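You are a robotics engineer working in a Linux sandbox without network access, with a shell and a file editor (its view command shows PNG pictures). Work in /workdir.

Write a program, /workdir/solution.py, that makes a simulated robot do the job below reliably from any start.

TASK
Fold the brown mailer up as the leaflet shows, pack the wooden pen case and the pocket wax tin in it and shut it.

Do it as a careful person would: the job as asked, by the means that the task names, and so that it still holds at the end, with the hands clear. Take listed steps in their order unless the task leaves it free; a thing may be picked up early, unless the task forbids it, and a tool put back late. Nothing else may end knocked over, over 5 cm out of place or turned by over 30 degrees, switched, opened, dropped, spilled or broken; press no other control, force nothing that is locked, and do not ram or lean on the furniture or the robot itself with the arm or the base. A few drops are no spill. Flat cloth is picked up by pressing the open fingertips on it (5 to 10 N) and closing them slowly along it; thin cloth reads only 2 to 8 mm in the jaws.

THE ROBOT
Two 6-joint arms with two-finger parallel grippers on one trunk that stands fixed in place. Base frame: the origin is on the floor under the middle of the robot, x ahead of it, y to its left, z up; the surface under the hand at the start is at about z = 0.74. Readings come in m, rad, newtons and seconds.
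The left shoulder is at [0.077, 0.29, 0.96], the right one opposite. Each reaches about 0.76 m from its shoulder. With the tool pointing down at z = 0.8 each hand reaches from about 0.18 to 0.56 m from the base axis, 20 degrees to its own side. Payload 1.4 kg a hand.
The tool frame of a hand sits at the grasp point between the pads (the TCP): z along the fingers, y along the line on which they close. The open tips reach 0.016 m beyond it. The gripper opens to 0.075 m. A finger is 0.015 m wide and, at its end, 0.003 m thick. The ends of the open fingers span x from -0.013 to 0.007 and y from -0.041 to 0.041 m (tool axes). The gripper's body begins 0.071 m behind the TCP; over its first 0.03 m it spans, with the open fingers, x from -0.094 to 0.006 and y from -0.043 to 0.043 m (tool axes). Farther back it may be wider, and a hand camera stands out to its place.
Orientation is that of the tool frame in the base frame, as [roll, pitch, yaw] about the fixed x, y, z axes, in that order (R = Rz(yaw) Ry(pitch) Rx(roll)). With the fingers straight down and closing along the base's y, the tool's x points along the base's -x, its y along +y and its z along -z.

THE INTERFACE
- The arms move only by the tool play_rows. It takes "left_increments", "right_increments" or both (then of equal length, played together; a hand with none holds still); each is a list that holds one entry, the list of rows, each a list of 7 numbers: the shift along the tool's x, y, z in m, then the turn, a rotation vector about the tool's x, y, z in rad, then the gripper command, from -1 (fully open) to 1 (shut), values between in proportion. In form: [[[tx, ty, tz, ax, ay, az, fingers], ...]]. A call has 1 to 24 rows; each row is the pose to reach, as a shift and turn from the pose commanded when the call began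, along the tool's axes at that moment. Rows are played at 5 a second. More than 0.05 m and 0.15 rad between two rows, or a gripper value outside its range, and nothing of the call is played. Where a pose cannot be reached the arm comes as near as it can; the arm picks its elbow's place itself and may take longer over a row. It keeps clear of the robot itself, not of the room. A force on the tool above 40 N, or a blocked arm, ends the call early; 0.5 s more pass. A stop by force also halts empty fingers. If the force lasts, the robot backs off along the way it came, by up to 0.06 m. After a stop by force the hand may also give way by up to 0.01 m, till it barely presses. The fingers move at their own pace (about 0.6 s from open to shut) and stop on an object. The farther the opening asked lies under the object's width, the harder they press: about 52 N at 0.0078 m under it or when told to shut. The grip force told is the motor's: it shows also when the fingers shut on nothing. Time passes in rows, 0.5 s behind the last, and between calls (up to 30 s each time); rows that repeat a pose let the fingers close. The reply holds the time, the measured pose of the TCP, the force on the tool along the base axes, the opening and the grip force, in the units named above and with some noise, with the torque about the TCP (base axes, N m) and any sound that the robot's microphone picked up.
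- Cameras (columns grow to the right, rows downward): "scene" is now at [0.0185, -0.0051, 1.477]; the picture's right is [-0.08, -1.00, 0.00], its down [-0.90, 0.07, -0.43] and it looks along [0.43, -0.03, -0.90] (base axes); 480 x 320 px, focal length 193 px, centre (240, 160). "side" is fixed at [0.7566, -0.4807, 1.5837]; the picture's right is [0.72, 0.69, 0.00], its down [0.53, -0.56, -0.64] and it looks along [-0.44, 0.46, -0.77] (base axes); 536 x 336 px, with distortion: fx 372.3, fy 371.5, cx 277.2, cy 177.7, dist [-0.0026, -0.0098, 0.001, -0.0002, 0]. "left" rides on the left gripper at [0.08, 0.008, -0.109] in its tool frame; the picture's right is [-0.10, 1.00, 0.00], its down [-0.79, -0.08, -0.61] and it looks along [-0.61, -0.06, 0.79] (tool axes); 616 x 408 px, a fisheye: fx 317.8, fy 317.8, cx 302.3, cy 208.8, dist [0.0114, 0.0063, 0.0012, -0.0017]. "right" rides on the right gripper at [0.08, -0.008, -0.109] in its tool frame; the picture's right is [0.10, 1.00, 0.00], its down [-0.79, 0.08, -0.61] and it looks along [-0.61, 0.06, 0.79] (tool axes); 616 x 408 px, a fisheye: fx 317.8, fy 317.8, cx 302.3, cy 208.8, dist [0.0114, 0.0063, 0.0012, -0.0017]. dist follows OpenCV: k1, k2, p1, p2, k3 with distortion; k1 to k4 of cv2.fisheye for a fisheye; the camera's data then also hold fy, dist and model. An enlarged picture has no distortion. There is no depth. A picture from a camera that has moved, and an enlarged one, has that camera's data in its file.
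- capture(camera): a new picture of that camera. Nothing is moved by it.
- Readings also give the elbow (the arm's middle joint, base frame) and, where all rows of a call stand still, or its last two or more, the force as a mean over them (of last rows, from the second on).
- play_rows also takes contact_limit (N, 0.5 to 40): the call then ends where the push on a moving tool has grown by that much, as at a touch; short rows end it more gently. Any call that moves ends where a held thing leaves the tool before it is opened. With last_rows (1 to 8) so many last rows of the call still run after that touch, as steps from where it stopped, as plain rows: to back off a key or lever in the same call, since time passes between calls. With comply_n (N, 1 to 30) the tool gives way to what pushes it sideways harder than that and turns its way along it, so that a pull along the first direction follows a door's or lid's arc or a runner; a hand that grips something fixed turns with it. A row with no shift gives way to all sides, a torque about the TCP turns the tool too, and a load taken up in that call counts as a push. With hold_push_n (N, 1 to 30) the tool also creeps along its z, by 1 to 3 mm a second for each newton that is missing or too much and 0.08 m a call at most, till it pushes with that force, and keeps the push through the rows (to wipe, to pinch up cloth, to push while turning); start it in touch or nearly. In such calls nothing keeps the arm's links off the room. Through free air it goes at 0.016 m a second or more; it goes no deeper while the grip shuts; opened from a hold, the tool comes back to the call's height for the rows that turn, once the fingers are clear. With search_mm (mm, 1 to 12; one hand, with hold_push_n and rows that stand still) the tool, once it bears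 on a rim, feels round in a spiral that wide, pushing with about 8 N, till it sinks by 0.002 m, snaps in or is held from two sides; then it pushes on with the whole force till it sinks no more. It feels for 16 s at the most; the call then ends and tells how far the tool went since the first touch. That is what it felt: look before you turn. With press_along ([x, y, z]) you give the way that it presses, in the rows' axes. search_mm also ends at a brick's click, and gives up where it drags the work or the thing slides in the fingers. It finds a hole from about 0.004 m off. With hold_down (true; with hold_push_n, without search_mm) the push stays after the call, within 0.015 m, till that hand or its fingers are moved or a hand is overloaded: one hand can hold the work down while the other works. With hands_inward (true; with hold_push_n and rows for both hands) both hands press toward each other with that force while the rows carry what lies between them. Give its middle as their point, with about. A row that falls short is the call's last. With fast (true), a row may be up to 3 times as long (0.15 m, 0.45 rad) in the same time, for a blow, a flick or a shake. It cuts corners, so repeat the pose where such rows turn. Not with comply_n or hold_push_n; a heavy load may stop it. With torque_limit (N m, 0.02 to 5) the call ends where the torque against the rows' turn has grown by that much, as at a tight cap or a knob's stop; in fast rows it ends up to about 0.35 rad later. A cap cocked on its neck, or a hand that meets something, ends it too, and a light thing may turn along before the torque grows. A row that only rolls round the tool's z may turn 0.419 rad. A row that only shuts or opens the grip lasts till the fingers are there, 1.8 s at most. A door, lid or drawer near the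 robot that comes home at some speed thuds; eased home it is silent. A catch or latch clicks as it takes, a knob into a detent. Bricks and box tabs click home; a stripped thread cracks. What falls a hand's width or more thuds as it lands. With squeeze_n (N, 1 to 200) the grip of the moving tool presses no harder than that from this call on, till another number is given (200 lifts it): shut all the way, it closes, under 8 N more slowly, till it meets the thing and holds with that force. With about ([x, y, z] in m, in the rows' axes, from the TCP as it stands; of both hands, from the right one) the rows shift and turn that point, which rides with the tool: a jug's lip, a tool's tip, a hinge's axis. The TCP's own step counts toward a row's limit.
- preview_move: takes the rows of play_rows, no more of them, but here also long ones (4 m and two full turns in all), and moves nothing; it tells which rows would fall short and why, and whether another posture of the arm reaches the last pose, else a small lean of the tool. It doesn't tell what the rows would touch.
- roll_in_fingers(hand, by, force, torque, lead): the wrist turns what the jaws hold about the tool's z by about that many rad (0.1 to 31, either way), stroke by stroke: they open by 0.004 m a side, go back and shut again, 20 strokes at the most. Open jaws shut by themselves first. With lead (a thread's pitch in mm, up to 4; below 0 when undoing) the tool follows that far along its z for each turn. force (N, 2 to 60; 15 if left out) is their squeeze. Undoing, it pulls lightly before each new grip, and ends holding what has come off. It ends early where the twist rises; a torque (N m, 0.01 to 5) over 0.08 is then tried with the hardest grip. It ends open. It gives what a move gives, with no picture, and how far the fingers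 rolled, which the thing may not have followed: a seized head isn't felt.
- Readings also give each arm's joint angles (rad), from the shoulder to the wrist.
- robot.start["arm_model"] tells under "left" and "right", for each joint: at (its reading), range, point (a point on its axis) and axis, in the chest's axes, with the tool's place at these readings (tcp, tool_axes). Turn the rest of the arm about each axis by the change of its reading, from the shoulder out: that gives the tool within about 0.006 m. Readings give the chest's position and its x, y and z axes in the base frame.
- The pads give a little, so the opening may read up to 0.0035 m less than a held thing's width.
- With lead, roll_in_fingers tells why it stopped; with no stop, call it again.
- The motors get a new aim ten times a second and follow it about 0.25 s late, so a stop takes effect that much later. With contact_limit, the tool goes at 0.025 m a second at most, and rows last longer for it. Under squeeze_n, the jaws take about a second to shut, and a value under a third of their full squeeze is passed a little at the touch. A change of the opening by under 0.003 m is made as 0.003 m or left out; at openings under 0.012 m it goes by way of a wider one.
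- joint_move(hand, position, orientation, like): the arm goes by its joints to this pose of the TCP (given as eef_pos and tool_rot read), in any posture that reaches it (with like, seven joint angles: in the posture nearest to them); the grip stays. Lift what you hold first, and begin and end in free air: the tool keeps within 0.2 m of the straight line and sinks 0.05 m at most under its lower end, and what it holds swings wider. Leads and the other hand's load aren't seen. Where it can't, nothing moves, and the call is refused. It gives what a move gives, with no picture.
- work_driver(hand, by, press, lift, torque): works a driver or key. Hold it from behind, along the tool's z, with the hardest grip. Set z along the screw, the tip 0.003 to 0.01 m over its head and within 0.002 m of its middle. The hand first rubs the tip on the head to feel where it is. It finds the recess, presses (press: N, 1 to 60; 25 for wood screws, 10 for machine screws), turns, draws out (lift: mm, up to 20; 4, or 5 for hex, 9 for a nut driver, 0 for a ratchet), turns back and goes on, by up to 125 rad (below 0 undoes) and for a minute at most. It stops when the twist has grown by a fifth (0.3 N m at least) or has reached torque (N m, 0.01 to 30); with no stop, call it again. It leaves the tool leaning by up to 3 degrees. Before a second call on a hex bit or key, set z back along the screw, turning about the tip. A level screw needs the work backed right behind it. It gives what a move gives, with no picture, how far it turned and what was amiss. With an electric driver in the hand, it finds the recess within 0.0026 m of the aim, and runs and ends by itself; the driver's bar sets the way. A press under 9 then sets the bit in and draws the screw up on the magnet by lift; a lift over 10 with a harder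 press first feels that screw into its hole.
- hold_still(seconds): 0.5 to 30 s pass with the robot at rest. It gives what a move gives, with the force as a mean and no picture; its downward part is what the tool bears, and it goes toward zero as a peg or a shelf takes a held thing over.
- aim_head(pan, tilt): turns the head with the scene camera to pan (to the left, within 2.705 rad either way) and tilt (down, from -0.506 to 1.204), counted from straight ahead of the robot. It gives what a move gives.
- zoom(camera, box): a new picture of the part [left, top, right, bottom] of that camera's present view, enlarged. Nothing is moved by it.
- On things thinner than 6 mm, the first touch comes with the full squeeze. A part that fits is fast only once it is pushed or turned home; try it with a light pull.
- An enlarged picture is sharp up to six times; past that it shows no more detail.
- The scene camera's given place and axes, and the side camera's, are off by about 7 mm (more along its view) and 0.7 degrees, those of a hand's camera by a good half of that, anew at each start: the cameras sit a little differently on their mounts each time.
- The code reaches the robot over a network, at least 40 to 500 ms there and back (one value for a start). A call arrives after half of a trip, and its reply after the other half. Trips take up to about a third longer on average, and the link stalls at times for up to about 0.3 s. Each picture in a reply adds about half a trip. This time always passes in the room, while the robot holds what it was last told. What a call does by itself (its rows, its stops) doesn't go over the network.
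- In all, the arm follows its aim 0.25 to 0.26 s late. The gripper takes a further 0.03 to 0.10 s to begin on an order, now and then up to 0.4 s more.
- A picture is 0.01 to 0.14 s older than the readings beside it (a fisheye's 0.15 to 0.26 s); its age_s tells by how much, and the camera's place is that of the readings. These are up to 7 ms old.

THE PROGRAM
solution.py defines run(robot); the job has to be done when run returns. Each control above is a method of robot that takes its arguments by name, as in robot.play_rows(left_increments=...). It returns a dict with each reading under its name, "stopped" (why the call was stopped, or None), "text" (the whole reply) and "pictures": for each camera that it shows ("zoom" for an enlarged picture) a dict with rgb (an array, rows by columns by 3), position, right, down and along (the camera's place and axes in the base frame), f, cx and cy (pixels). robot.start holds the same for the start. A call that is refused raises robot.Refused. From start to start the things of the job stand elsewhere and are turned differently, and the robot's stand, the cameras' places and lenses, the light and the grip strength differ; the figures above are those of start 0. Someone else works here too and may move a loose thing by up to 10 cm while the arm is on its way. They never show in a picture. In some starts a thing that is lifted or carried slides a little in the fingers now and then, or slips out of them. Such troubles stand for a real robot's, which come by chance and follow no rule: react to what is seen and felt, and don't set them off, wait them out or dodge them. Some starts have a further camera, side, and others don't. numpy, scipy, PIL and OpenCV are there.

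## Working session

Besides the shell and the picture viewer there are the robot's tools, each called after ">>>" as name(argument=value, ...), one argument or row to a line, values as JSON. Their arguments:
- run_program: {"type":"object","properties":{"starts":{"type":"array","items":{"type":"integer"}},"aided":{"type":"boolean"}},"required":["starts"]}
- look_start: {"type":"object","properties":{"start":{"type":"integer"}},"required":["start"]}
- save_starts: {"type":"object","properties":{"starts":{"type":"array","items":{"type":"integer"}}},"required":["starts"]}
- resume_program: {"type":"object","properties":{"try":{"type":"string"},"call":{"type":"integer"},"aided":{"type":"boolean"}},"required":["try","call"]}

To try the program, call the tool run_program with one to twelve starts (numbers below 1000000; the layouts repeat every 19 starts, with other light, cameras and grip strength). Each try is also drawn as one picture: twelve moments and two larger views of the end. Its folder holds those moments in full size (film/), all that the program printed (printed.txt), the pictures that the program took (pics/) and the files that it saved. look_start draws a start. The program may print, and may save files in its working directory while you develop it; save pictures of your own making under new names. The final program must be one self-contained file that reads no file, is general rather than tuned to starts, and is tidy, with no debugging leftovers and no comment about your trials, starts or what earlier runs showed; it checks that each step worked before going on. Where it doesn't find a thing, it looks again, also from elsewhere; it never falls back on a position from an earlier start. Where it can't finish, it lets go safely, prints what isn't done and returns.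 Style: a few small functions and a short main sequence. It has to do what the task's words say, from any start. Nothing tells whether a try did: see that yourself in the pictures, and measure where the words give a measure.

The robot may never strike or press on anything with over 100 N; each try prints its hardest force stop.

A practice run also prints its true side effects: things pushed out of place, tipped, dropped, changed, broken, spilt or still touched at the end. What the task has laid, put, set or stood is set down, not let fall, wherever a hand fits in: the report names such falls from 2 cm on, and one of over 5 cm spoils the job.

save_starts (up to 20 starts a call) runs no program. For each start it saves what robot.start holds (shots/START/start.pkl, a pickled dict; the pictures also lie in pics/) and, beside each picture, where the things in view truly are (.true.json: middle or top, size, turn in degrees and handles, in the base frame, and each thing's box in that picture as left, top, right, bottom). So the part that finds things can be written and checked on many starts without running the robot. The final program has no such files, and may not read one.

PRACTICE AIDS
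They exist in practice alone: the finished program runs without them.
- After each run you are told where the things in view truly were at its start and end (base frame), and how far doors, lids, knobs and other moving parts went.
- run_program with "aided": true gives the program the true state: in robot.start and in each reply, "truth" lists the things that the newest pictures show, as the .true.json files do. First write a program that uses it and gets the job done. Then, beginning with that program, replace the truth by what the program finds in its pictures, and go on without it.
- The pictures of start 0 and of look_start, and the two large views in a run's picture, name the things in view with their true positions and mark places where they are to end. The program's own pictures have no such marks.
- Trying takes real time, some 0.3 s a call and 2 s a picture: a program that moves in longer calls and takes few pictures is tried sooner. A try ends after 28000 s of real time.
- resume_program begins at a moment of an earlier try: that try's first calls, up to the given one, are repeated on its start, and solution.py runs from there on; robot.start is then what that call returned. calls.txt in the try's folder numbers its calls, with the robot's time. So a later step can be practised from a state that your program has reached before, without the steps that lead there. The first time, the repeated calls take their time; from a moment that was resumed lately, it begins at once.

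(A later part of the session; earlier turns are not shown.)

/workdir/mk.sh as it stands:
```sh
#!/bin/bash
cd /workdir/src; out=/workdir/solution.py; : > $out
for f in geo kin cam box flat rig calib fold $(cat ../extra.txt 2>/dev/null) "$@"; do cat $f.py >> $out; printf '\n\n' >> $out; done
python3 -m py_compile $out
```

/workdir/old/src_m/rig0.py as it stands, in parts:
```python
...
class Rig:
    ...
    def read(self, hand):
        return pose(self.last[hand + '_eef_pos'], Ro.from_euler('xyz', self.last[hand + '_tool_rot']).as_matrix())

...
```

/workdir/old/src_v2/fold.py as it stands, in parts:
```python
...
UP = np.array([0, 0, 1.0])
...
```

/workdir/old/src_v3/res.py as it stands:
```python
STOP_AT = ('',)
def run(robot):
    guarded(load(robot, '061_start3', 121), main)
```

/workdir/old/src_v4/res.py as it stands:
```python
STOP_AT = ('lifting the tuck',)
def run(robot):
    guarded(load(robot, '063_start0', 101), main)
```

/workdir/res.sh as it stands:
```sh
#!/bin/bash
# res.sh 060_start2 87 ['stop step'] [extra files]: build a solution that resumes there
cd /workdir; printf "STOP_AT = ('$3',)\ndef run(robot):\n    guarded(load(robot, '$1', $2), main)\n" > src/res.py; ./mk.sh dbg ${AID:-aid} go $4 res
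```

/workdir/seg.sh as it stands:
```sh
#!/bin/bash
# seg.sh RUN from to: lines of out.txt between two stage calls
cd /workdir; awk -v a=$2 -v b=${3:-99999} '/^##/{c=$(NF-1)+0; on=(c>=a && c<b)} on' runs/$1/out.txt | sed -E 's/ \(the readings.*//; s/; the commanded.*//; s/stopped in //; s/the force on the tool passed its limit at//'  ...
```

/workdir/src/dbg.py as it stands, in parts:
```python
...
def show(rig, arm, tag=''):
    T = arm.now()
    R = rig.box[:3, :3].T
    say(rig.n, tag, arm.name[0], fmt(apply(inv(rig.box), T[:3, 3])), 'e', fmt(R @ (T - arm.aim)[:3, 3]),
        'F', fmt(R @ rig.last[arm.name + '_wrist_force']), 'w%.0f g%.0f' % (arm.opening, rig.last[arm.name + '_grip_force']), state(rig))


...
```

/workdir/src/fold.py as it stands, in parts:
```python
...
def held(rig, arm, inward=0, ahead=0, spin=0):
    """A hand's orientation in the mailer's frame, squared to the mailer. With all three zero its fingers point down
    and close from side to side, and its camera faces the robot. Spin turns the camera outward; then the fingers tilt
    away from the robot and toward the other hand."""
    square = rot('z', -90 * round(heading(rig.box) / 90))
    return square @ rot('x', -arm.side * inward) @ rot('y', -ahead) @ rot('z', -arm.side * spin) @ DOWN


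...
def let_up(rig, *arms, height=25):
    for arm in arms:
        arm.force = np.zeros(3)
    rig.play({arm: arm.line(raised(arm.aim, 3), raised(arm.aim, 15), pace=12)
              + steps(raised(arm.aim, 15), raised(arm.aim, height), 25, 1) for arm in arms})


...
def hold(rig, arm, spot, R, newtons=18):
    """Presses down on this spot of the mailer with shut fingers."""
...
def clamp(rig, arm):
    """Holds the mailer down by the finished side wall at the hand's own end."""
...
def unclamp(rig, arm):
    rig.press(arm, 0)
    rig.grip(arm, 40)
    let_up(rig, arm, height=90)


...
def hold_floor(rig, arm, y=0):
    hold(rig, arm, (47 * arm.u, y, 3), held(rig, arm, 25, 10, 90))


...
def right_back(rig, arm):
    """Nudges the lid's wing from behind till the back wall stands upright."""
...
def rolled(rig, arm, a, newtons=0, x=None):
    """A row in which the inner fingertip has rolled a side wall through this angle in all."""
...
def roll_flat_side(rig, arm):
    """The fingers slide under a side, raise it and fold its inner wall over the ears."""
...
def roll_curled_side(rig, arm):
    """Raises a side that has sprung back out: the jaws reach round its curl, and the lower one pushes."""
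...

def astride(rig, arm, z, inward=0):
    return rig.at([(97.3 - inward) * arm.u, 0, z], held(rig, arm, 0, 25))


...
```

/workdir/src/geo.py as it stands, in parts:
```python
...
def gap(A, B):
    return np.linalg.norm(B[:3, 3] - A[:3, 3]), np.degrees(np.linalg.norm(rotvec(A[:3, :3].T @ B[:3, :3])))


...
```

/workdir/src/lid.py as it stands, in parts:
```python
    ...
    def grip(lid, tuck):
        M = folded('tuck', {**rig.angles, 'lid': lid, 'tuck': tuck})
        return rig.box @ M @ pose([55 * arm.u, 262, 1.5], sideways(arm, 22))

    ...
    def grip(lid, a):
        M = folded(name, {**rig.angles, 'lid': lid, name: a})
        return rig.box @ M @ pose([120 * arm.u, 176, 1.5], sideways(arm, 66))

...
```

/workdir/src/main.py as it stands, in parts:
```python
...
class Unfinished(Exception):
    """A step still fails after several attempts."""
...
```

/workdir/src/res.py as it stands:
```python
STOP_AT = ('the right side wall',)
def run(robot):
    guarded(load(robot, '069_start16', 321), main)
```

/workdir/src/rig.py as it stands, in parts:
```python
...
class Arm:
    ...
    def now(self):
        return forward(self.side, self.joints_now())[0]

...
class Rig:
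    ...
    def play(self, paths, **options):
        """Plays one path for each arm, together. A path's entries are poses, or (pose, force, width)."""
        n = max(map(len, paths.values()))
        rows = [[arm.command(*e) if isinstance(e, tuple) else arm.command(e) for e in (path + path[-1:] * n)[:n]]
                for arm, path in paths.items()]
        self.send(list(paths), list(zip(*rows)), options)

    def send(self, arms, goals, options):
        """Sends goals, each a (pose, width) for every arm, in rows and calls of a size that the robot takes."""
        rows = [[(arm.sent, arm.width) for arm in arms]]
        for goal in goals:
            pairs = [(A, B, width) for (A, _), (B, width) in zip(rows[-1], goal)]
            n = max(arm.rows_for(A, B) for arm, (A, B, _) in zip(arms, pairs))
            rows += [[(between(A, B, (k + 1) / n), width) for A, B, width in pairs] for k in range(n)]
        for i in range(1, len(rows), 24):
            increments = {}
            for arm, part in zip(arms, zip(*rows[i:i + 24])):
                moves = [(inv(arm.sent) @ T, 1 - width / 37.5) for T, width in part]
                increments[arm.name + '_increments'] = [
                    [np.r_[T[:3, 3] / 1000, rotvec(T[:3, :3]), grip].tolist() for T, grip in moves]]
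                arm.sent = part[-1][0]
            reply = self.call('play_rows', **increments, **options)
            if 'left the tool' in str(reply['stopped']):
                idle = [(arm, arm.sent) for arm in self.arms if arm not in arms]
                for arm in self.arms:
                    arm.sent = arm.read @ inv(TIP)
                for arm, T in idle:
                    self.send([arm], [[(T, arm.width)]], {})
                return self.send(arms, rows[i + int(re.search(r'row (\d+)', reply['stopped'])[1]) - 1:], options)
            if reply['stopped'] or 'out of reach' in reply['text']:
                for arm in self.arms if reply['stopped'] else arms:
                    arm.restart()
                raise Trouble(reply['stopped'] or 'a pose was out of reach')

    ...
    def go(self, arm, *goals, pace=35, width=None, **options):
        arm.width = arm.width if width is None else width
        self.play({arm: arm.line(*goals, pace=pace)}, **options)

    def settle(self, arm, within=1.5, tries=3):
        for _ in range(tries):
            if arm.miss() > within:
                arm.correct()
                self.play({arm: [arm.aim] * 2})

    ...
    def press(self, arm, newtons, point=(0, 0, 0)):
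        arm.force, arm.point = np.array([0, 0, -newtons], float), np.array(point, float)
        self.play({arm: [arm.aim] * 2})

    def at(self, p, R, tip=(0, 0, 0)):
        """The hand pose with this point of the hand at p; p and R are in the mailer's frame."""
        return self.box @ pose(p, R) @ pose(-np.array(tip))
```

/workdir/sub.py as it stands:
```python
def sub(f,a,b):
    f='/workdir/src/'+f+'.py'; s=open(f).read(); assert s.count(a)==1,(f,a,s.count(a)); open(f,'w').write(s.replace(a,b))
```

>>> resume_program(
  try="runs/069_start9",
  call=596,
  aided=true,
)

```text
start 9: the program ran to its end; ended at 1404 s after 32 calls; force stops 0; side effects: none; picture: runs/071_start9/film.png
truly, at the start (base frame, m): brown mailer middle [0.466, 0.034, 0.741], turned -60.0 degrees; wooden pen case middle [0.515, -0.293, 0.749], turned 63.0 degrees; brown mailer inside top [0.47, 0.036, 0.743], turned -60.0 degrees; pocket wax tin middle [0.484, 0.287, 0.749], turned -41.0 degrees; brown mailer front wall middle [0.39, -0.01, 0.741], turned to 0.0 degrees (shut 90.0, open 0.0); brown mailer right front ear middle [0.452, -0.116, 0.741], turned to -0.0 degrees (shut 90.0, open 0.0); brown mailer left front ear middle [0.33, 0.097, 0.741], turned to -0.0 degrees (shut 90.0, open 0.0); brown mailer right outer wall middle [0.532, -0.08, 0.741], turned to -0.0 degrees (shut 90.0, open 0.0); brown mailer right wall top middle [0.549, -0.11, 0.741], turned to 0.0 degrees (shut 90.0, open 0.0); brown mailer right inner wall middle [0.565, -0.139, 0.741], turned to 0.0 degrees (shut 90.0, open 0.0); brown mailer left outer wall middle [0.401, 0.148, 0.741], turned to -0.0 degrees (shut 90.0, open 0.0); brown mailer left wall top middle [0.384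, 0.177, 0.741], turned to 0.0 degrees (shut 90.0, open 0.0); brown mailer back wall middle [0.543, 0.078, 0.741], turned to -0.0 degrees (shut 90.0, open 0.0); brown mailer right back ear middle [0.603, -0.03, 0.741], turned to 0.0 degrees (shut 90.0, open 0.0); brown mailer left inner wall middle [0.367, 0.206, 0.741], turned to 0.0 degrees (shut 90.0, open 0.0); brown mailer left back ear middle [0.48, 0.183, 0.741], turned to 0.0 degrees (shut 90.0, open 0.0)
truly, at the end (base frame, m): brown mailer middle [0.398, -0.003, 0.741], turned -89.0 degrees; wooden pen case middle [0.434, -0.005, 0.752], turned 91.0 degrees; brown mailer inside top [0.402, -0.003, 0.743], turned -89.0 degrees; pocket wax tin middle [0.377, -0.003, 0.752], turned -88.0 degrees; brown mailer right wall top middle [0.399, -0.101, 0.802], turned to 92.7 degrees (shut 90.0, open 0.0); brown mailer right outer wall middle [0.4, -0.104, 0.772], turned to 89.6 degrees (shut 90.0, open 0.0); brown mailer left wall top middle [0.397, 0.095, 0.802], turned to 90.8 degrees (shut 90.0, open 0.0); brown mailer right inner wall middle [0.399, -0.097, 0.772], turned to 86.6 degrees (shut 90.0, open 0.0); brown mailer right lid wing middle [0.4, -0.088, 0.778], turned to 101.3 degrees (shut 90.0, open 0.0); brown mailer left outer wall middle [0.397, 0.098, 0.772], turned to 89.6 degrees (shut 90.0, open 0.0); brown mailer left inner wall middle [0.397, 0.091, 0.772], turned to 88.5 degrees (shut 90.0, open 0.0); brown mailer left lid wing middle [0.398, 0.082, 0.778], turned to 101.1 degrees (shut 90.0, open 0.0); brown mailer front wall middle [0.34, -0.004, 0.772], turned to 89.2 degrees (shut 90.0, open 0.0); brown mailer tuck flap middle [0.343, -0.004, 0.771], turned to 88.4 degrees (shut 90.0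, open 0.0); brown mailer lid middle [0.398, -0.003, 0.8], turned to 91.1 degrees (shut 90.0, open 0.0)
truly, parts that move: brown mailer front wall turns from 90 (shut) to 0 (open) degrees: 0 at the start, 0 to 89.6 on the way, 89.2 at the end; brown mailer right front ear turns from 90 (shut) to 0 (open) degrees: -0 at the start, -0 to -0 on the way, -0 at the end; brown mailer left front ear turns from 90 (shut) to 0 (open) degrees: -0 at the start, -0 to -0 on the way, -0 at the end; brown mailer right outer wall turns from 90 (shut) to 0 (open) degrees: -0 at the start, -0 to 89.6 on the way, 89.6 at the end; brown mailer right wall top turns from 90 (shut) to 0 (open) degrees: 0 at the start, 0 to 92.7 on the way, 92.7 at the end; brown mailer right inner wall turns from 90 (shut) to 0 (open) degrees: 0 at the start, 0 to 86.6 on the way, 86.6 at the end; brown mailer left outer wall turns from 90 (shut) to 0 (open) degrees: -0 at the start, -0 to 89.6 on the way, 89.6 at the end; brown mailer left wall top turns from 90 (shut) to 0 (open) degrees: 0 at the start, 0 to 90.8 on the way, 90.8 at the end
```

```bash
cd /workdir && d=$(ls -d runs/* | sort -V | tail -1); echo $d; cut -c1-140 $d/out.txt | tail -14; ./res.sh 069_start16 321 'the right side wall'
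```

```text
runs/071_start9
610 astride r 17,26,155 e -2,-12,-8 F -3,7,6 w37 g1 lid=15 tuck=116 box+0,+0,-0
611 STOPPED stopped in row 14 (right hand): the held thing left the tool; the commanded pose is now the measured one
613 riding r 16,-24,117 e -3,-4,-2 F -3,3,4 w32 g4 lid=48 tuck=111 box+0,+0,-0
615 STOPPED stopped in row 5 (right hand): the held thing left the tool; the commanded pose is now the measured one
617 bent r 16,-36,97 e -2,-6,-4 F -4,3,2 w31 g4 lid=64 tuck=106 box+0,+0,-0
618 bent r 16,-43,74 e -2,-8,-8 F 0,-1,6 w30 g3 lid=78 tuck=101 box+0,+0,-0
620 bent r 23,-37,77 e 5,-2,-5 F -1,0,-4 w30 g0 tuck=100 box+2,+4,+1
621 open r 21,-56,78 e 3,-3,-10 F 4,-3,2 w70 g1  box+2,+4,+1
622 home r 20,-62,56 e 1,-4,-6 F 1,1,14 w70 g1 lid=91 tuck=88 box+2,+4,+1
624 away r 18,-53,136 e 0,5,4 F 1,-1,-2 w70 g0  box+2,+4,+1
628 LOOK  box+2,+4,+1
DONE
front=89 rfe~90 li=88 lfe~90 ro=90 rt=93 lt=91 ri=87 lo=90 lbe~90 back~91 rbe~90 lw=101 lid=91 tuck=88 rw=101 box+0,+0,-0
STATE end call 628
```

>>> resume_program(
  try="runs/069_start16",
  call=321,
  aided=true,
)

```text
start 16: the program ran to its end; ended at 945 s after 120 calls; force stops 1, the hardest at 40 N; side effects: none; picture: runs/072_start16/film.png
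truly, at the start (base frame, m): brown mailer middle [0.491, -0.049, 0.741], turned 88.0 degrees; wooden pen case middle [0.369, -0.378, 0.749], turned 63.0 degrees; brown mailer inside top [0.487, -0.049, 0.743], turned 88.0 degrees; pocket wax tin middle [0.549, 0.339, 0.749], turned 68.0 degrees; brown mailer left lid wing middle [0.312, -0.155, 0.741], turned to 0.0 degrees (shut 90.0, open 0.0); brown mailer lid middle [0.316, -0.043, 0.741], turned to -0.0 degrees (shut 90.0, open 0.0); brown mailer left back ear middle [0.4, -0.169, 0.741], turned to 0.0 degrees (shut 90.0, open 0.0); brown mailer tuck flap middle [0.234, -0.04, 0.741], turned to -0.0 degrees (shut 90.0, open 0.0); brown mailer back wall middle [0.402, -0.046, 0.741], turned to -0.0 degrees (shut 90.0, open 0.0); brown mailer left outer wall middle [0.486, -0.18, 0.741], turned to -0.0 degrees (shut 90.0, open 0.0); brown mailer right lid wing middle [0.319, 0.069, 0.741], turned to 0.0 degrees (shut 90.0, open 0.0); brown mailer left wall top middle [0.485, -0.214, 0.741], turned to 0.0 degrees (shut 90.0, open 0.0); brown mailer left inner wall middle [0.484, -0.248, 0.741], turned to 0.0 degrees (shut 90.0, open 0.0); brown mailer right back ear middle [0.408, 0.077, 0.741], turned to 0.0 degrees (shut 90.0, open 0.0); brown mailer left front ear middle [0.573, -0.175, 0.741], turned to -0.0 degrees (shut 90.0, open 0.0); brown mailer right outer wall middle [0.495, 0.082, 0.741], turned to -0.0 degrees (shut 90.0, open 0.0)
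truly, at the end (base frame, m): brown mailer middle [0.328, 0.002, 0.798], turned -111.0 degrees; wooden pen case middle [0.406, -0.45, 0.749], turned -2.0 degrees; brown mailer inside top [0.33, 0.001, 0.794], turned -111.0 degrees; pocket wax tin middle [0.436, 0.427, 0.749], turned 55.0 degrees; brown mailer right inner wall middle [0.26, -0.185, 0.799], turned to 0.8 degrees (shut 90.0, open 0.0); brown mailer right wall top middle [0.27, -0.153, 0.798], turned to 0.8 degrees (shut 90.0, open 0.0); brown mailer right outer wall middle [0.282, -0.121, 0.798], turned to 0.8 degrees (shut 90.0, open 0.0); brown mailer right front ear middle [0.317, -0.099, 0.839], turned to 87.3 degrees (shut 90.0, open 0.0); brown mailer left outer wall middle [0.393, 0.106, 0.802], turned to 51.4 degrees (shut 90.0, open 0.0); brown mailer left wall top middle [0.424, 0.113, 0.807], turned to 46.6 degrees (shut 90.0, open 0.0); brown mailer left front ear middle [0.387, 0.085, 0.839], turned to 87.9 degrees (shut 90.0, open 0.0); brown mailer right lid wing middle [0.407, -0.148, 0.744], turned to 0.8 degrees (shut 90.0, open 0.0); brown mailer right back ear middle [0.328, -0.103, 0.769], turned to 87.7 degrees (shut 90.0, open 0.0); brown mailer left inner wall middle [0.425, 0.082, 0.809], turned to 64.6 degrees (shut 90.0, open 0.0); brown mailer left back ear middle [0.398, 0.082, 0.769], turned to 85.5 degrees (shut 90.0, open 0.0); brown mailer front wall middle [0.346, -0.005, 0.864], turned to 82.3 degrees (shut 90.0, open 0.0)
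truly, parts that move: brown mailer left lid wing turns from 90 (shut) to 0 (open) degrees: 0 at the start, 0 to 6 on the way, 1.4 at the end; brown mailer lid turns from 90 (shut) to 0 (open) degrees: -0 at the start, -26.3 to 9.1 on the way, -7.3 at the end; brown mailer left back ear turns from 90 (shut) to 0 (open) degrees: 0 at the start, -16.9 to 149 on the way, 85.5 at the end; brown mailer tuck flap turns from 90 (shut) to 0 (open) degrees: -0 at the start, -0 to 20.1 on the way, 14.8 at the end; brown mailer back wall turns from 90 (shut) to 0 (open) degrees: -0 at the start, -0.1 to 142.4 on the way, 84.9 at the end; brown mailer left outer wall turns from 90 (shut) to 0 (open) degrees: -0 at the start, -0 to 90.4 on the way, 51.4 at the end; brown mailer right lid wing turns from 90 (shut) to 0 (open) degrees: 0 at the start, -6.9 to 1.3 on the way, 0.8 at the end; brown mailer left wall top turns from 90 (shut) to 0 (open) degrees: 0 at the start, -0.5 to 84.1 on the way, 46.6 at the end
```

```bash
cd /workdir && d=$(ls -d runs/* | sort -V | tail -1); echo $d; ./seg.sh $(basename $d) 0 | cut -c1-140
```

```text
runs/072_start16
## the left side wall call 325 t=695
332 hold r 44,-1,4 e 3,-1,-1 F 1,-2,25 w0 g37  box+0,+0,+0
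337 upright l -124,65,132 e 1,1,4 F 0,-6,-1 w0 g40 lw=4 lid=-6 back=92 box+0,+0,+0
343 under l -196,-1,4 e -2,-2,-2 F -4,4,-4 w0 g41 lw~2 back=81 box+0,+0,+0
345 over l -95,-3,52 e 1,-4,-8 F -1,0,6 w57 g0 lbe=90 lo=90 lt=67 li=55 lfe=90 box+0,+0,+0
346 down l -86,1,12 e 2,0,-3 F 2,1,4 w36 g1 back=83 lo=89 lt=84 li=70 box+0,+0,+0
347 low l -86,-1,8 e 1,-1,-3 F 0,0,4 w31 g1 li=75 box+0,+0,+0
348 free l -87,-1,7 e 1,-1,-4 F -1,0,3 w31 g1 lid=-8 box+0,+0,+0
349 STOPPED row 1 (left hand): the held thing left the tool
352 pinched l -96,0,8 e 1,0,-1 F 3,2,0 w8 g39 lt=70 li=110 box+3,-3,-1
355 light l -97,-1,20 e 0,-1,0 F 0,1,0 w8 g33 lo=90 box+1,-4,-2
356 press l -97,-4,16 e 0,-4,-4 F 2,2,15 w8 g33  box+1,-4,-2
357 press l -97,-5,15 e 0,-5,-5 F 1,0,21 w8 g33  box+1,-4,-2
358 press l -98,-8,13 e -1,-8,-7 F 1,-1,26 w8 g32  box+1,-4,-2
359 press l -98,-10,10 e -1,-10,-10 F 0,-1,26 w8 g33  box+1,-4,-2
364 light l -97,7,24 e 0,7,4 F 0,0,0 w9 g26  box+1,+5,-1 tilt1
365 press l -97,2,19 e 1,2,-1 F 0,1,13 w9 g25  box+1,+3,-1
366 press l -97,2,18 e 0,2,-2 F 1,0,19 w9 g26  box+1,+3,-1
367 press l -99,-1,15 e -1,-1,-5 F 0,-2,24 w9 g26  box+1,+3,-1
368 press l -100,-3,11 e -2,-3,-9 F 1,-2,30 w9 g26  box+1,+3,-1
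373 away l -99,6,143 e -2,6,3 F -1,0,-2 w35 g0 lid=-10 lbe=88 lo=85 lt=54 li=77 ro=2 front=82 box-26,-44,-13 tilt51
377 LOOK lbe=84 lo=52 rw=1 lt=47 li=65 lfe=88 box-13,-97,-14 tilt72
## moving call 377 t=800
380 gripped l -28,-55,34 e 2,2,-1 F 0,0,2 w0 g34 back=85 box-1,+9,-1 tilt79
TROUBLE the front wall is not in the jaws
385 LOOK  box-1,+9,-1 tilt79
## moving call 385 t=818
388 gripped l -24,-61,32 e 6,-4,-3 F -1,0,2 w0 g41  box+0,+2,-0 tilt79
TROUBLE the front wall is not in the jaws
393 LOOK  box+0,+2,-0 tilt79
## moving call 393 t=836
396 gripped l -28,-57,32 e 2,0,-3 F -1,-1,1 w0 g0 lid=-8 box-1,+3,-1 tilt80
TROUBLE the front wall is not in the jaws
401 LOOK  box-1,+3,-1 tilt80
## moving call 401 t=854
404 gripped l -23,-61,33 e 7,-3,-2 F 0,0,2 w0 g32  box+0,+2,-1 tilt80
TROUBLE the front wall is not in the jaws
409 LOOK  box+0,+2,-1 tilt80
## moving call 409 t=872
412 gripped l -30,-57,34 e 0,1,-1 F 0,0,2 w0 g2  box-0,+3,+0 tilt80
TROUBLE the front wall is not in the jaws
417 LOOK  box-0,+3,+0 tilt80
## moving call 417 t=890
420 gripped l -23,-59,32 e 7,-2,-3 F 0,0,2 w0 g42  box-1,+2,-1 tilt80
TROUBLE the front wall is not in the jaws
425 LOOK  box-1,+2,-1 tilt80
## moving call 425 t=908
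428 gripped l -29,-55,33 e 1,2,-2 F -1,0,2 w0 g24  box-0,+3,-0 tilt80
TROUBLE the front wall is not in the jaws
433 LOOK  box-0,+3,-0 tilt80
## moving call 433 t=926
436 gripped l -22,-59,34 e 8,-2,-1 F 0,0,2 w0 g42  box-0,+1,-1 tilt80
TROUBLE the front wall is not in the jaws
441 LOOK  box-0,+1,-1 tilt80
UNFINISHED moving the mailer into reach
lid~-7 lbe=86 tuck~15 back~85 lo=51 lt=47 li=65 rbe=88 lfe=88 rfe=87 front=82 box+0,+0,-0 tilt80
STATE end call 441
```

```bash
cd /workdir && cat > src/e13.py <<'EOF'
def seat(rig, arm):
    arm.force = np.zeros(3)
    rig.go(arm, astride(rig, arm, 9), width=18)
    rig.grip(arm, 0, 45); show(rig, arm, 'pinched')
    def wiggle(z, a):
        return rig.at([97.3 * arm.u, 0, z], held(rig, arm, 0, 25 + a))
    for z, w in ((22, 7), (45, 7), (22, 5)):
        if rig.clicks < 2:
            rig.grip(arm, 14)
            rig.go(arm, astride(rig, arm, z), pace=8)
            rig.grip(arm, w); show(rig, arm, 'light z%d w%.1f' % (z, w))
            for newtons in (12, 20, 26):
                if rig.clicks < 2:
                    rig.press(arm, newtons); show(rig, arm, 'press')
            for k in range(2):
                if rig.clicks < 2:
                    rig.go(arm, wiggle(z - 2 * k, -10), wiggle(z - 2 * k - 2, 6), pace=10); show(rig, arm, 'wiggle')
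            rig.press(arm, 8)
            rig.press(arm, 0)
    raise Unfinished('probe')
EOF
./res.sh 069_start16 321 'the right side wall' e13
```

```text
(no output)
```

>>> resume_program(
  try="runs/069_start16",
  call=321,
  aided=true,
)

```text
start 16: the program ran to its end; ended at 793 s after 50 calls; force stops 0; side effects: order box left side is still touched; order box left inner is still touched; picture: runs/073_start16/film.png
truly, at the start (base frame, m): brown mailer middle [0.491, -0.049, 0.741], turned 88.0 degrees; wooden pen case middle [0.369, -0.378, 0.749], turned 63.0 degrees; brown mailer inside top [0.487, -0.049, 0.743], turned 88.0 degrees; pocket wax tin middle [0.549, 0.339, 0.749], turned 68.0 degrees; brown mailer left lid wing middle [0.312, -0.155, 0.741], turned to 0.0 degrees (shut 90.0, open 0.0); brown mailer lid middle [0.316, -0.043, 0.741], turned to -0.0 degrees (shut 90.0, open 0.0); brown mailer left back ear middle [0.4, -0.169, 0.741], turned to 0.0 degrees (shut 90.0, open 0.0); brown mailer tuck flap middle [0.234, -0.04, 0.741], turned to -0.0 degrees (shut 90.0, open 0.0); brown mailer back wall middle [0.402, -0.046, 0.741], turned to -0.0 degrees (shut 90.0, open 0.0); brown mailer left outer wall middle [0.486, -0.18, 0.741], turned to -0.0 degrees (shut 90.0, open 0.0); brown mailer right lid wing middle [0.319, 0.069, 0.741], turned to 0.0 degrees (shut 90.0, open 0.0); brown mailer left wall top middle [0.485, -0.214, 0.741], turned to 0.0 degrees (shut 90.0, open 0.0); brown mailer left inner wall middle [0.484, -0.248, 0.741], turned to 0.0 degrees (shut 90.0, open 0.0); brown mailer right back ear middle [0.408, 0.077, 0.741], turned to 0.0 degrees (shut 90.0, open 0.0); brown mailer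 left front ear middle [0.573, -0.175, 0.741], turned to -0.0 degrees (shut 90.0, open 0.0); brown mailer right outer wall middle [0.495, 0.082, 0.741], turned to -0.0 degrees (shut 90.0, open 0.0)
truly, at the end (base frame, m): brown mailer middle [0.408, -0.009, 0.746], turned -92.0 degrees; wooden pen case middle [0.406, -0.45, 0.749], turned -2.0 degrees; brown mailer inside top [0.412, -0.009, 0.748], turned -92.0 degrees; pocket wax tin middle [0.436, 0.427, 0.749], turned 55.0 degrees; brown mailer left wall top middle [0.41, 0.088, 0.809], turned to 80.5 degrees (shut 90.0, open 0.0); brown mailer left inner wall middle [0.41, 0.085, 0.779], turned to 99.8 degrees (shut 90.0, open 0.0); brown mailer left outer wall middle [0.411, 0.092, 0.778], turned to 89.7 degrees (shut 90.0, open 0.0); brown mailer left front ear middle [0.377, 0.089, 0.777], turned to 89.5 degrees (shut 90.0, open 0.0); brown mailer left back ear middle [0.444, 0.087, 0.778], turned to 89.5 degrees (shut 90.0, open 0.0); brown mailer lid middle [0.481, -0.012, 0.862], turned to -10.4 degrees (shut 90.0, open 0.0); brown mailer right lid wing middle [0.478, -0.124, 0.862], turned to -1.3 degrees (shut 90.0, open 0.0); brown mailer left lid wing middle [0.484, 0.1, 0.864], turned to 1.4 degrees (shut 90.0, open 0.0); brown mailer front wall middle [0.349, -0.007, 0.776], turned to 87.0 degrees (shut 90.0, open 0.0); brown mailer right front ear middle [0.371, -0.107, 0.776], turned to 87.4 degrees (shut 90.0, open 0.0); brown mailer right back ear middle [0.438, -0.108, 0.776], turned to 87.7 degrees (shut 90.0, open 0.0); brown mailer back wall middle [0.467, -0.011, 0.777], turned to 86.9 degrees (shut 90.0, open 0.0)
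truly, parts that move: brown mailer left lid wing turns from 90 (shut) to 0 (open) degrees: 0 at the start, 0 to 6.2 on the way, 1.4 at the end; brown mailer lid turns from 90 (shut) to 0 (open) degrees: -0 at the start, -11.5 to -0 on the way, -10.4 at the end; brown mailer left back ear turns from 90 (shut) to 0 (open) degrees: 0 at the start, 0 to 90.2 on the way, 89.5 at the end; brown mailer tuck flap turns from 90 (shut) to 0 (open) degrees: -0 at the start, -0 to 14.8 on the way, 14.8 at the end; brown mailer back wall turns from 90 (shut) to 0 (open) degrees: -0 at the start, -0 to 91.9 on the way, 86.9 at the end; brown mailer left outer wall turns from 90 (shut) to 0 (open) degrees: -0 at the start, -0 to 90.4 on the way, 89.7 at the end; brown mailer right lid wing turns from 90 (shut) to 0 (open) degrees: 0 at the start, -1.3 to 0 on the way, -1.3 at the end; brown mailer left wall top turns from 90 (shut) to 0 (open) degrees: 0 at the start, 0 to 86.2 on the way, 80.5 at the end
```

```bash
cd /workdir && d=$(ls -d runs/* | sort -V | tail -1); echo $d; ./seg.sh $(basename $d) 0 | cut -c1-140 | tail -n +5
```

```text
runs/073_start16
345 over l -95,-3,52 e 1,-4,-8 F -1,0,6 w57 g0 lbe=90 lo=90 lt=67 li=55 lfe=90 box+0,+0,+0
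346 down l -86,0,12 e 2,-1,-4 F 1,0,4 w36 g1 back=83 lo=89 lt=85 li=69 box+0,+0,+0
347 low l -87,-1,8 e 0,-1,-3 F 0,0,3 w31 g1 li=73 box+0,+0,+0
348 free l -87,-2,6 e 0,-2,-5 F -1,0,3 w31 g0 lid=-8 box+0,+0,+0
349 STOPPED row 1 (left hand): the held thing left the tool
352 pinched l -96,1,9 e 1,1,0 F 2,3,0 w8 g40 lt=70 li=110 box+2,-3,-2
355 light z22 w7.0 l -99,-3,20 e -2,-3,-2 F 1,0,0 w9 g20  box+0,-7,-2 tilt3
356 press l -103,-16,6 e -6,-16,-16 F 1,0,11 w9 g20 lo=90 lt=72 li=108 box-4,-17,-2
357 press l -103,-18,5 e -6,-18,-17 F 1,1,20 w9 g20  box-4,-17,-2
358 press l -104,-20,2 e -7,-20,-20 F -1,-1,23 w9 g20 lt=73 li=107 box-4,-17,-2
359 wiggle l -102,-20,4 e -5,-20,-16 F -2,1,21 w9 g22 lid=-12 lt=75 li=105 box-5,-15,-1
360 wiggle l -102,-20,4 e -5,-20,-14 F -2,0,21 w9 g22  box-7,-14,+0
365 light z45 w7.0 l -97,-3,45 e 1,-3,0 F 2,1,1 w9 g34  box+2,+1,-1
366 press l -97,-6,41 e 0,-6,-4 F 2,-1,17 w9 g33  box+2,+0,-1
367 press l -97,-7,39 e 1,-7,-6 F 0,-3,23 w9 g33  box+2,+0,-1
368 press l -99,-11,34 e -1,-11,-11 F 0,-3,28 w9 g34  box+2,+0,-1
369 !! heard: click, click
369 wiggle l -95,-6,36 e 3,-6,-7 F 0,-1,22 w10 g16 lt=80 li=100 box+2,+0,-1
UNFINISHED probe
lid=-10 lbe=90 tuck~15 back=87 lo=90 lt=80 li=100 rbe=88 lfe=90 rfe=87 front=87 box+1,+8,+0 tilt1
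STATE end call 371
```

```bash
cd /workdir && python3 - <<'EOF'
from sub import sub
s=open('src/fold.py').read()
i=s.index('def astride(rig, arm')
s=s[:i]+'''def astride(rig, arm, z, inward=0, ahead=25):
    return rig.at([(97.3 - inward) * arm.u, 0, z], held(rig, arm, 0, ahead))


def seat(rig, arm, z):
    """Pinches a rolled wall together and bears down on it, rocking the jaws so that they draw the tabs into their
    slots."""
    rig.go(arm, astride(rig, arm, z), width=18)
    rig.grip(arm, 6); show(rig, arm, 'pinched')
    if arm.opening > 11.5:
        rig.grip(arm, 0, 45); show(rig, arm, 'pinched')
    for newtons in (14, 23):
        rig.press(arm, newtons); show(rig, arm, 'press')
    for k in range(3):
        if rig.clicks < 2:
            rig.go(arm, astride(rig, arm, z - k, 0, 39), astride(rig, arm, z - k - 1, 0, 23), pace=10); show(rig, arm, 'wiggle')
    rig.press(arm, 12)
    rig.press(arm, 3); show(rig, arm, 'eased')
    rig.grip(arm, 20)
    rig.play({arm: [(astride(rig, arm, z + 3 * u, -12 * u), 0 * UP, 20 + 55 * u) for u in np.linspace(0, 1, 8)]})
    let_up(rig, arm, height=110); show(rig, arm, 'away')


def fold_side(rig, arm):
    other, angles = rig.other(arm), rig.angles
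    second = other.name in rig.latched
    clamp(rig, other) if second else hold_floor(rig, other)
    if not second and angles['back'] < 85:
        right_back(rig, arm)
    rig.clicks = 0
    curled = angles[arm.name + ' top'] + angles[arm.name + ' inner'] > 60
    roll_curled_side(rig, arm) if curled else roll_flat_side(rig, arm); show(rig, arm, 'over')
    angles.update({arm.name + ' outer': 90, arm.name + ' top': 80, arm.name + ' inner': 100})
    rig.play({arm: [rolled(rig, arm, a, np.interp(a, [195, 235], [6, 4])) for a in np.linspace(205 if curled else 194, 245, 14)]}); show(rig, arm, 'down')
    rig.go(arm, astride(rig, arm, 15, 10), width=32); show(rig, arm, 'low')
    if not second:
        rig.press(other, 9, other.point)
    seat(rig, arm, 15)
    unclamp(rig, other) if second else let_up(rig, other, height=110)


def press_side(rig, arm):
    """Presses a side wall's top down flat; tabs that haven't clicked yet do so now."""
    hold(rig, arm, (96 * arm.u, -4, 64), held(rig, arm, 0, 8, 90), 22)
    if rig.clicks < 2:
        rig.press(arm, 28, arm.point)
    let_up(rig, arm, height=60); show(rig, arm, 'topped')
    if rig.clicks < 2:
        rig.go(arm, astride(rig, arm, 110), astride(rig, arm, 70), width=35)
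        rig.settle(arm, 2)
        rig.go(arm, astride(rig, arm, 22), pace=15)
        seat(rig, arm, 22)
    else:
        rig.latched.add(arm.name)


def finish_side(rig, arm):
    """Does what a side wall needs next."""
    outer = rig.angles[arm.name + ' outer']
    (rock if outer < 8 else fold_side if outer < 80 else press_side)(rig, arm)
'''
open('src/fold.py','w').write(s)
sub('rig','''            if 'left the tool' in str(reply['stopped']):
''','''            if 'left the tool' in str(reply['stopped']) or nudged:
''') if 0 else None
EOF
./res.sh 069_start16 321 'packing the pen case'
```

```text
(no output)
```

>>> resume_program(
  try="runs/069_start16",
  call=321,
  aided=true,
)

```text
start 16: the program ran to its end; ended at 965 s after 131 calls; force stops 0; side effects: none; picture: runs/074_start16/film.png
truly, at the start (base frame, m): brown mailer middle [0.491, -0.049, 0.741], turned 88.0 degrees; wooden pen case middle [0.369, -0.378, 0.749], turned 63.0 degrees; brown mailer inside top [0.487, -0.049, 0.743], turned 88.0 degrees; pocket wax tin middle [0.549, 0.339, 0.749], turned 68.0 degrees; brown mailer left lid wing middle [0.312, -0.155, 0.741], turned to 0.0 degrees (shut 90.0, open 0.0); brown mailer lid middle [0.316, -0.043, 0.741], turned to -0.0 degrees (shut 90.0, open 0.0); brown mailer left back ear middle [0.4, -0.169, 0.741], turned to 0.0 degrees (shut 90.0, open 0.0); brown mailer tuck flap middle [0.234, -0.04, 0.741], turned to -0.0 degrees (shut 90.0, open 0.0); brown mailer back wall middle [0.402, -0.046, 0.741], turned to -0.0 degrees (shut 90.0, open 0.0); brown mailer left outer wall middle [0.486, -0.18, 0.741], turned to -0.0 degrees (shut 90.0, open 0.0); brown mailer right lid wing middle [0.319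, 0.069, 0.741], turned to 0.0 degrees (shut 90.0, open 0.0); brown mailer left wall top middle [0.485, -0.214, 0.741], turned to 0.0 degrees (shut 90.0, open 0.0); brown mailer left inner wall middle [0.484, -0.248, 0.741], turned to 0.0 degrees (shut 90.0, open 0.0); brown mailer right back ear middle [0.408, 0.077, 0.741], turned to 0.0 degrees (shut 90.0, open 0.0); brown mailer left front ear middle [0.573, -0.175, 0.741], turned to -0.0 degrees (shut 90.0, open 0.0); brown mailer right outer wall middle [0.495, 0.082, 0.741], turned to -0.0 degrees (shut 90.0, open 0.0)
truly, at the end (base frame, m): brown mailer middle [0.391, -0.012, 0.741], turned -92.0 degrees; wooden pen case middle [0.406, -0.45, 0.749], turned -2.0 degrees; brown mailer inside top [0.395, -0.012, 0.743], turned -92.0 degrees; pocket wax tin middle [0.436, 0.427, 0.749], turned 55.0 degrees; brown mailer right lid wing middle [0.455, -0.127, 0.858], turned to -1.3 degrees (shut 90.0, open 0.0); brown mailer right wall top middle [0.387, -0.11, 0.803], turned to 88.4 degrees (shut 90.0, open 0.0); brown mailer left lid wing middle [0.463, 0.097, 0.858], turned to 1.3 degrees (shut 90.0, open 0.0); brown mailer right front ear middle [0.355, -0.108, 0.771], turned to 89.5 degrees (shut 90.0, open 0.0); brown mailer left wall top middle [0.395, 0.086, 0.803], turned to 87.3 degrees (shut 90.0, open 0.0); brown mailer right outer wall middle [0.387, -0.113, 0.772], turned to 89.5 degrees (shut 90.0, open 0.0); brown mailer left front ear middle [0.363, 0.087, 0.771], turned to 89.5 degrees (shut 90.0, open 0.0); brown mailer right inner wall middle [0.387, -0.106, 0.773], turned to 90.9 degrees (shut 90.0, open 0.0); brown mailer left outer wall middle [0.395, 0.089, 0.772], turned to 89.5 degrees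 (shut 90.0, open 0.0); brown mailer right back ear middle [0.419, -0.111, 0.771], turned to 89.5 degrees (shut 90.0, open 0.0); brown mailer left inner wall middle [0.395, 0.082, 0.773], turned to 92.0 degrees (shut 90.0, open 0.0); brown mailer left back ear middle [0.427, 0.084, 0.771], turned to 89.5 degrees (shut 90.0, open 0.0)
truly, parts that move: brown mailer left lid wing turns from 90 (shut) to 0 (open) degrees: 0 at the start, 0 to 5.7 on the way, 1.3 at the end; brown mailer lid turns from 90 (shut) to 0 (open) degrees: -0 at the start, -10.4 to -0 on the way, -9.2 at the end; brown mailer left back ear turns from 90 (shut) to 0 (open) degrees: 0 at the start, 0 to 90.3 on the way, 89.5 at the end; brown mailer tuck flap turns from 90 (shut) to 0 (open) degrees: -0 at the start, -0 to 14.8 on the way, 14.8 at the end; brown mailer back wall turns from 90 (shut) to 0 (open) degrees: -0 at the start, -0 to 91.9 on the way, 89.3 at the end; brown mailer left outer wall turns from 90 (shut) to 0 (open) degrees: -0 at the start, -0 to 90.4 on the way, 89.5 at the end; brown mailer right lid wing turns from 90 (shut) to 0 (open) degrees: 0 at the start, -1.3 to 0 on the way, -1.3 at the end; brown mailer left wall top turns from 90 (shut) to 0 (open) degrees: 0 at the start, 0 to 88.6 on the way, 87.3 at the end
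```

```bash
cd /workdir && d=$(ls -d runs/* | sort -V | tail -1); echo $d; ./seg.sh $(basename $d) 0 | cut -c1-140 | tail -n +5 | head -70
```

```text
runs/074_start16
345 over l -95,-3,53 e 1,-4,-7 F 0,1,6 w57 g0 lbe=90 lo=90 lt=66 li=54 lfe=90 box+0,+0,+0
346 down l -86,0,12 e 2,-1,-3 F 1,0,5 w36 g0 back=84 lo=89 lt=88 li=67 box+0,+0,+0
347 low l -87,-1,10 e 0,-1,-5 F -1,1,4 w31 g1 li=72 box+0,+0,+0
349 STOPPED row 1 (left hand): the held thing left the tool
352 pinched l -98,-1,9 e -1,-1,-6 F 3,4,-1 w8 g33 lt=69 li=111 box+0,-1,+0
353 press l -98,-3,6 e 0,-3,-9 F 2,2,14 w8 g33  box+0,-2,+0
354 press l -99,-7,3 e -2,-7,-12 F 2,0,21 w8 g34  box+0,-2,+0
355 wiggle l -98,-4,3 e -1,-4,-11 F -1,-5,19 w9 g34 lo=90 box+0,-1,+0
356 wiggle l -99,-4,3 e -1,-4,-10 F -2,-6,21 w9 g35 lt=71 li=109 box+0,-1,+0
357 wiggle l -98,-3,3 e -1,-3,-9 F -2,-6,22 w9 g21  box+0,-1,+0
359 eased l -99,1,8 e -2,1,-4 F -2,-2,-4 w9 g20  box+0,+0,+0
362 away l -108,4,132 e 1,4,4 F 0,-1,-2 w75 g0 li=107 box+0,+0,+0
367 LOOK lid~-8 box+0,+0,+0
## the left side wall call 367 t=789
374 !! heard: click, click
374 hold l -92,-7,60 e 3,-3,-3 F 1,1,24 w0 g37 lt=86 li=94 box+0,+0,+0
375 topped l -92,0,125 e 3,4,2 F 0,0,-2 w0 g38 back=88 lt=88 li=91 box+0,+0,+0
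379 LOOK  box+0,+0,+0
## the right side wall call 379 t=812
383 tipped r 70,-59,65 e 8,-2,-1 F 0,3,5 w2 g54 ro=35 front=90 box+37,-2,-1 tilt35
387 rocked r 34,-56,160 e 4,1,2 F -1,0,-2 w40 g0 ro=14 box+3,+0,-1
391 LOOK  box+3,+0,-1
## the right side wall call 391 t=839
396 clamp l -97,-23,31 e 0,-3,-4 F -2,-3,7 w9 g34  box+2,-3,-1
401 under r 194,-2,6 e 0,-3,0 F 2,3,-3 w0 g41 ro=17 box+2,-3,-1
403 over r 95,-2,52 e -2,-3,-8 F 1,0,6 w56 g0 ro=90 ri=15 rt=99 rfe=90 box+2,-3,-1
404 down r 88,3,12 e 0,2,-4 F -1,0,5 w35 g1 rbe=90 ri=55 box+2,-3,-1
405 low r 88,1,10 e 0,1,-5 F 1,-1,4 w31 g1 ri=60 box+1,-3,-1
406 STOPPED row 1 (right hand): the held thing left the tool
407 STOPPED row 1 (right hand): the held thing left the tool
411 pinched r 97,1,9 e 0,1,-6 F -1,2,0 w9 g31 ri=111 rt=70 box+0,-2,-1
412 press r 99,-1,8 e 1,-1,-7 F 1,-1,13 w9 g32  box+0,-2,-1
413 press r 100,-3,6 e 2,-3,-9 F 1,-2,25 w9 g31  box+0,-2,-1
414 wiggle r 100,1,5 e 3,1,-9 F 2,-5,22 w9 g33 ri=107 rt=73 box+0,-2,-1
415 wiggle r 100,-1,5 e 3,-1,-8 F 1,-7,23 w9 g32  box+0,-2,-1
416 wiggle r 100,-1,5 e 3,-1,-7 F 2,-7,23 w9 g33 ri=106 rt=74 box+0,-2,-1
418 eased r 99,2,7 e 1,2,-5 F 0,-4,-3 w9 g32  box+0,-2,-1
421 away r 104,5,134 e -5,5,6 F 0,0,-2 w75 g0 ri=102 rt=77 box+0,-2,-1
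428 LOOK  box+3,+5,-1
## moving call 428 t=916
431 gripped r 28,-57,32 e -2,0,-3 F 0,0,3 w2 g34  box-1,-0,+1 tilt1
433 carried r 27,-72,33 e -1,-1,-2 F -4,3,-1 w2 g33  box-1,-14,+2
439 LOOK  box+3,+1,-0
## the right side wall call 439 t=941
443 !! heard: click, click
445 hold r 96,-6,62 e 1,-2,-1 F -1,2,26 w0 g38 back=89 ri=91 rt=90 box+0,+0,+0
446 topped r 93,2,125 e -2,6,2 F 0,0,-2 w0 g38  box+0,+0,+0
450 LOOK  box+0,+0,+0
452 LOOK  box+0,+0,+0
pen case 418,-441,740 in box 437,30,0 90
UNFINISHED STOP packing the pen case
lid~-9 lbe=90 tuck~15 back~89 lo=90 lt=87 li=92 rbe=90 lfe=90 ro=90 ri=91 rt=88 rfe=90 front~90 box+0,+0,+0
STATE end call 452
```

```bash
cd /workdir && python3 - <<'EOF'
from sub import sub
sub('fold',"    rig.grip(arm, 6); show","    rig.grip(arm, 7); show")
sub('fold',"astride(rig, arm, 15, 10), width=32","astride(rig, arm, 18, 10), width=32")
sub('fold',"    seat(rig, arm, 15)","    seat(rig, arm, 19)")
sub('fold',"""        rig.go(arm, astride(rig, arm, 22), pace=15)
        seat(rig, arm, 22)""","""        rig.go(arm, astride(rig, arm, 26), pace=15)
        seat(rig, arm, 26)""")
sub('main',"""    for _ in range(8):
        distance, angle = gap(rig.box, rig.box if rig.goal is None else rig.goal)
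        if distance < 16 and angle < 6:
            return
""","""    for _ in range(8):
        distance, angle = gap(rig.box, rig.box if rig.goal is None else rig.goal)
        if distance < 16 + 12 * bool(rig.latched) and angle < 6 + 3 * bool(rig.latched) or rig.angles['lid'] > 10:
            return
""")
EOF
./res.sh 069_start2 350
```

```text
(no output)
```

>>> resume_program(
  try="runs/069_start2",
  call=350,
  aided=true,
)

```text
start 2: the program ran to its end; ended at 1383 s after 364 calls; force stops 3, the hardest at 40 N; side effects: none; picture: runs/075_start2/film.png
truly, at the start (base frame, m): brown mailer middle [0.32, -0.012, 0.741], turned -112.0 degrees; wooden pen case middle [0.464, -0.359, 0.749], turned -121.0 degrees; brown mailer inside top [0.323, -0.013, 0.743], turned -112.0 degrees; pocket wax tin middle [0.36, 0.274, 0.749], turned -146.0 degrees; brown mailer right back ear middle [0.353, -0.158, 0.741], turned to 0.0 degrees (shut 90.0, open 0.0); brown mailer right lid wing middle [0.439, -0.182, 0.741], turned to 0.0 degrees (shut 90.0, open 0.0); brown mailer right outer wall middle [0.27, -0.134, 0.741], turned to -0.0 degrees (shut 90.0, open 0.0); brown mailer right wall top middle [0.257, -0.165, 0.741], turned to 0.0 degrees (shut 90.0, open 0.0); brown mailer right inner wall middle [0.245, -0.196, 0.741], turned to 0.0 degrees (shut 90.0, open 0.0); brown mailer back wall middle [0.401, -0.045, 0.741], turned to -0.0 degrees (shut 90.0, open 0.0); brown mailer lid middle [0.481, -0.078, 0.741], turned to -0.0 degrees (shut 90.0, open 0.0); brown mailer front wall middle [0.239, 0.021, 0.741], turned to 0.0 degrees (shut 90.0, open 0.0); brown mailer left front ear middle [0.286, 0.135, 0.741], turned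 to -0.0 degrees (shut 90.0, open 0.0); brown mailer right front ear middle [0.193, -0.093, 0.741], turned to -0.0 degrees (shut 90.0, open 0.0); brown mailer left outer wall middle [0.37, 0.11, 0.741], turned to -0.0 degrees (shut 90.0, open 0.0); brown mailer left wall top middle [0.382, 0.141, 0.741], turned to 0.0 degrees (shut 90.0, open 0.0)
truly, at the end (base frame, m): brown mailer middle [0.414, -0.008, 0.741], turned -100.0 degrees; wooden pen case middle [0.448, -0.01, 0.752], turned -98.0 degrees; brown mailer inside top [0.418, -0.009, 0.743], turned -100.0 degrees; pocket wax tin middle [0.386, -0.006, 0.752], turned 92.0 degrees; brown mailer right wall top middle [0.398, -0.105, 0.802], turned to 90.6 degrees (shut 90.0, open 0.0); brown mailer right lid wing middle [0.397, -0.092, 0.816], turned to 100.5 degrees (shut 90.0, open 0.0); brown mailer right outer wall middle [0.397, -0.108, 0.772], turned to 89.6 degrees (shut 90.0, open 0.0); brown mailer right front ear middle [0.367, -0.099, 0.77], turned to 89.5 degrees (shut 90.0, open 0.0); brown mailer left wall top middle [0.431, 0.088, 0.802], turned to 92.0 degrees (shut 90.0, open 0.0); brown mailer left front ear middle [0.4, 0.093, 0.77], turned to 89.5 degrees (shut 90.0, open 0.0); brown mailer right inner wall middle [0.398, -0.101, 0.772], turned to 88.7 degrees (shut 90.0, open 0.0); brown mailer left lid wing middle [0.426, 0.076, 0.816], turned to 100.4 degrees (shut 90.0, open 0.0); brown mailer right back ear middle [0.429, -0.11, 0.77], turned to 89.5 degrees (shut 90.0, open 0.0); brown mailer left outer wall middle [0.431, 0.091, 0.772], turned to 89.6 degrees (shut 90.0, open 0.0); brown mailer left inner wall middle [0.43, 0.084, 0.772], turned to 87.3 degrees (shut 90.0, open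 0.0); brown mailer left back ear middle [0.462, 0.083, 0.77], turned to 89.5 degrees (shut 90.0, open 0.0)
truly, parts that move: brown mailer right back ear turns from 90 (shut) to 0 (open) degrees: 0 at the start, -24.8 to 148.3 on the way, 89.5 at the end; brown mailer right lid wing turns from 90 (shut) to 0 (open) degrees: 0 at the start, -0.6 to 172 on the way, 100.5 at the end; brown mailer right outer wall turns from 90 (shut) to 0 (open) degrees: -0 at the start, -0 to 90.4 on the way, 89.6 at the end; brown mailer right wall top turns from 90 (shut) to 0 (open) degrees: 0 at the start, -0.6 to 99.2 on the way, 90.6 at the end; brown mailer right inner wall turns from 90 (shut) to 0 (open) degrees: 0 at the start, -0.5 to 99.7 on the way, 88.7 at the end; brown mailer back wall turns from 90 (shut) to 0 (open) degrees: -0 at the start, -0.4 to 145.2 on the way, 91.2 at the end; brown mailer lid turns from 90 (shut) to 0 (open) degrees: -0 at the start, -43.1 to 87 on the way, 54.2 at the end; brown mailer front wall turns from 90 (shut) to 0 (open) degrees: 0 at the start, 0 to 144.2 on the way, 91 at the end
```

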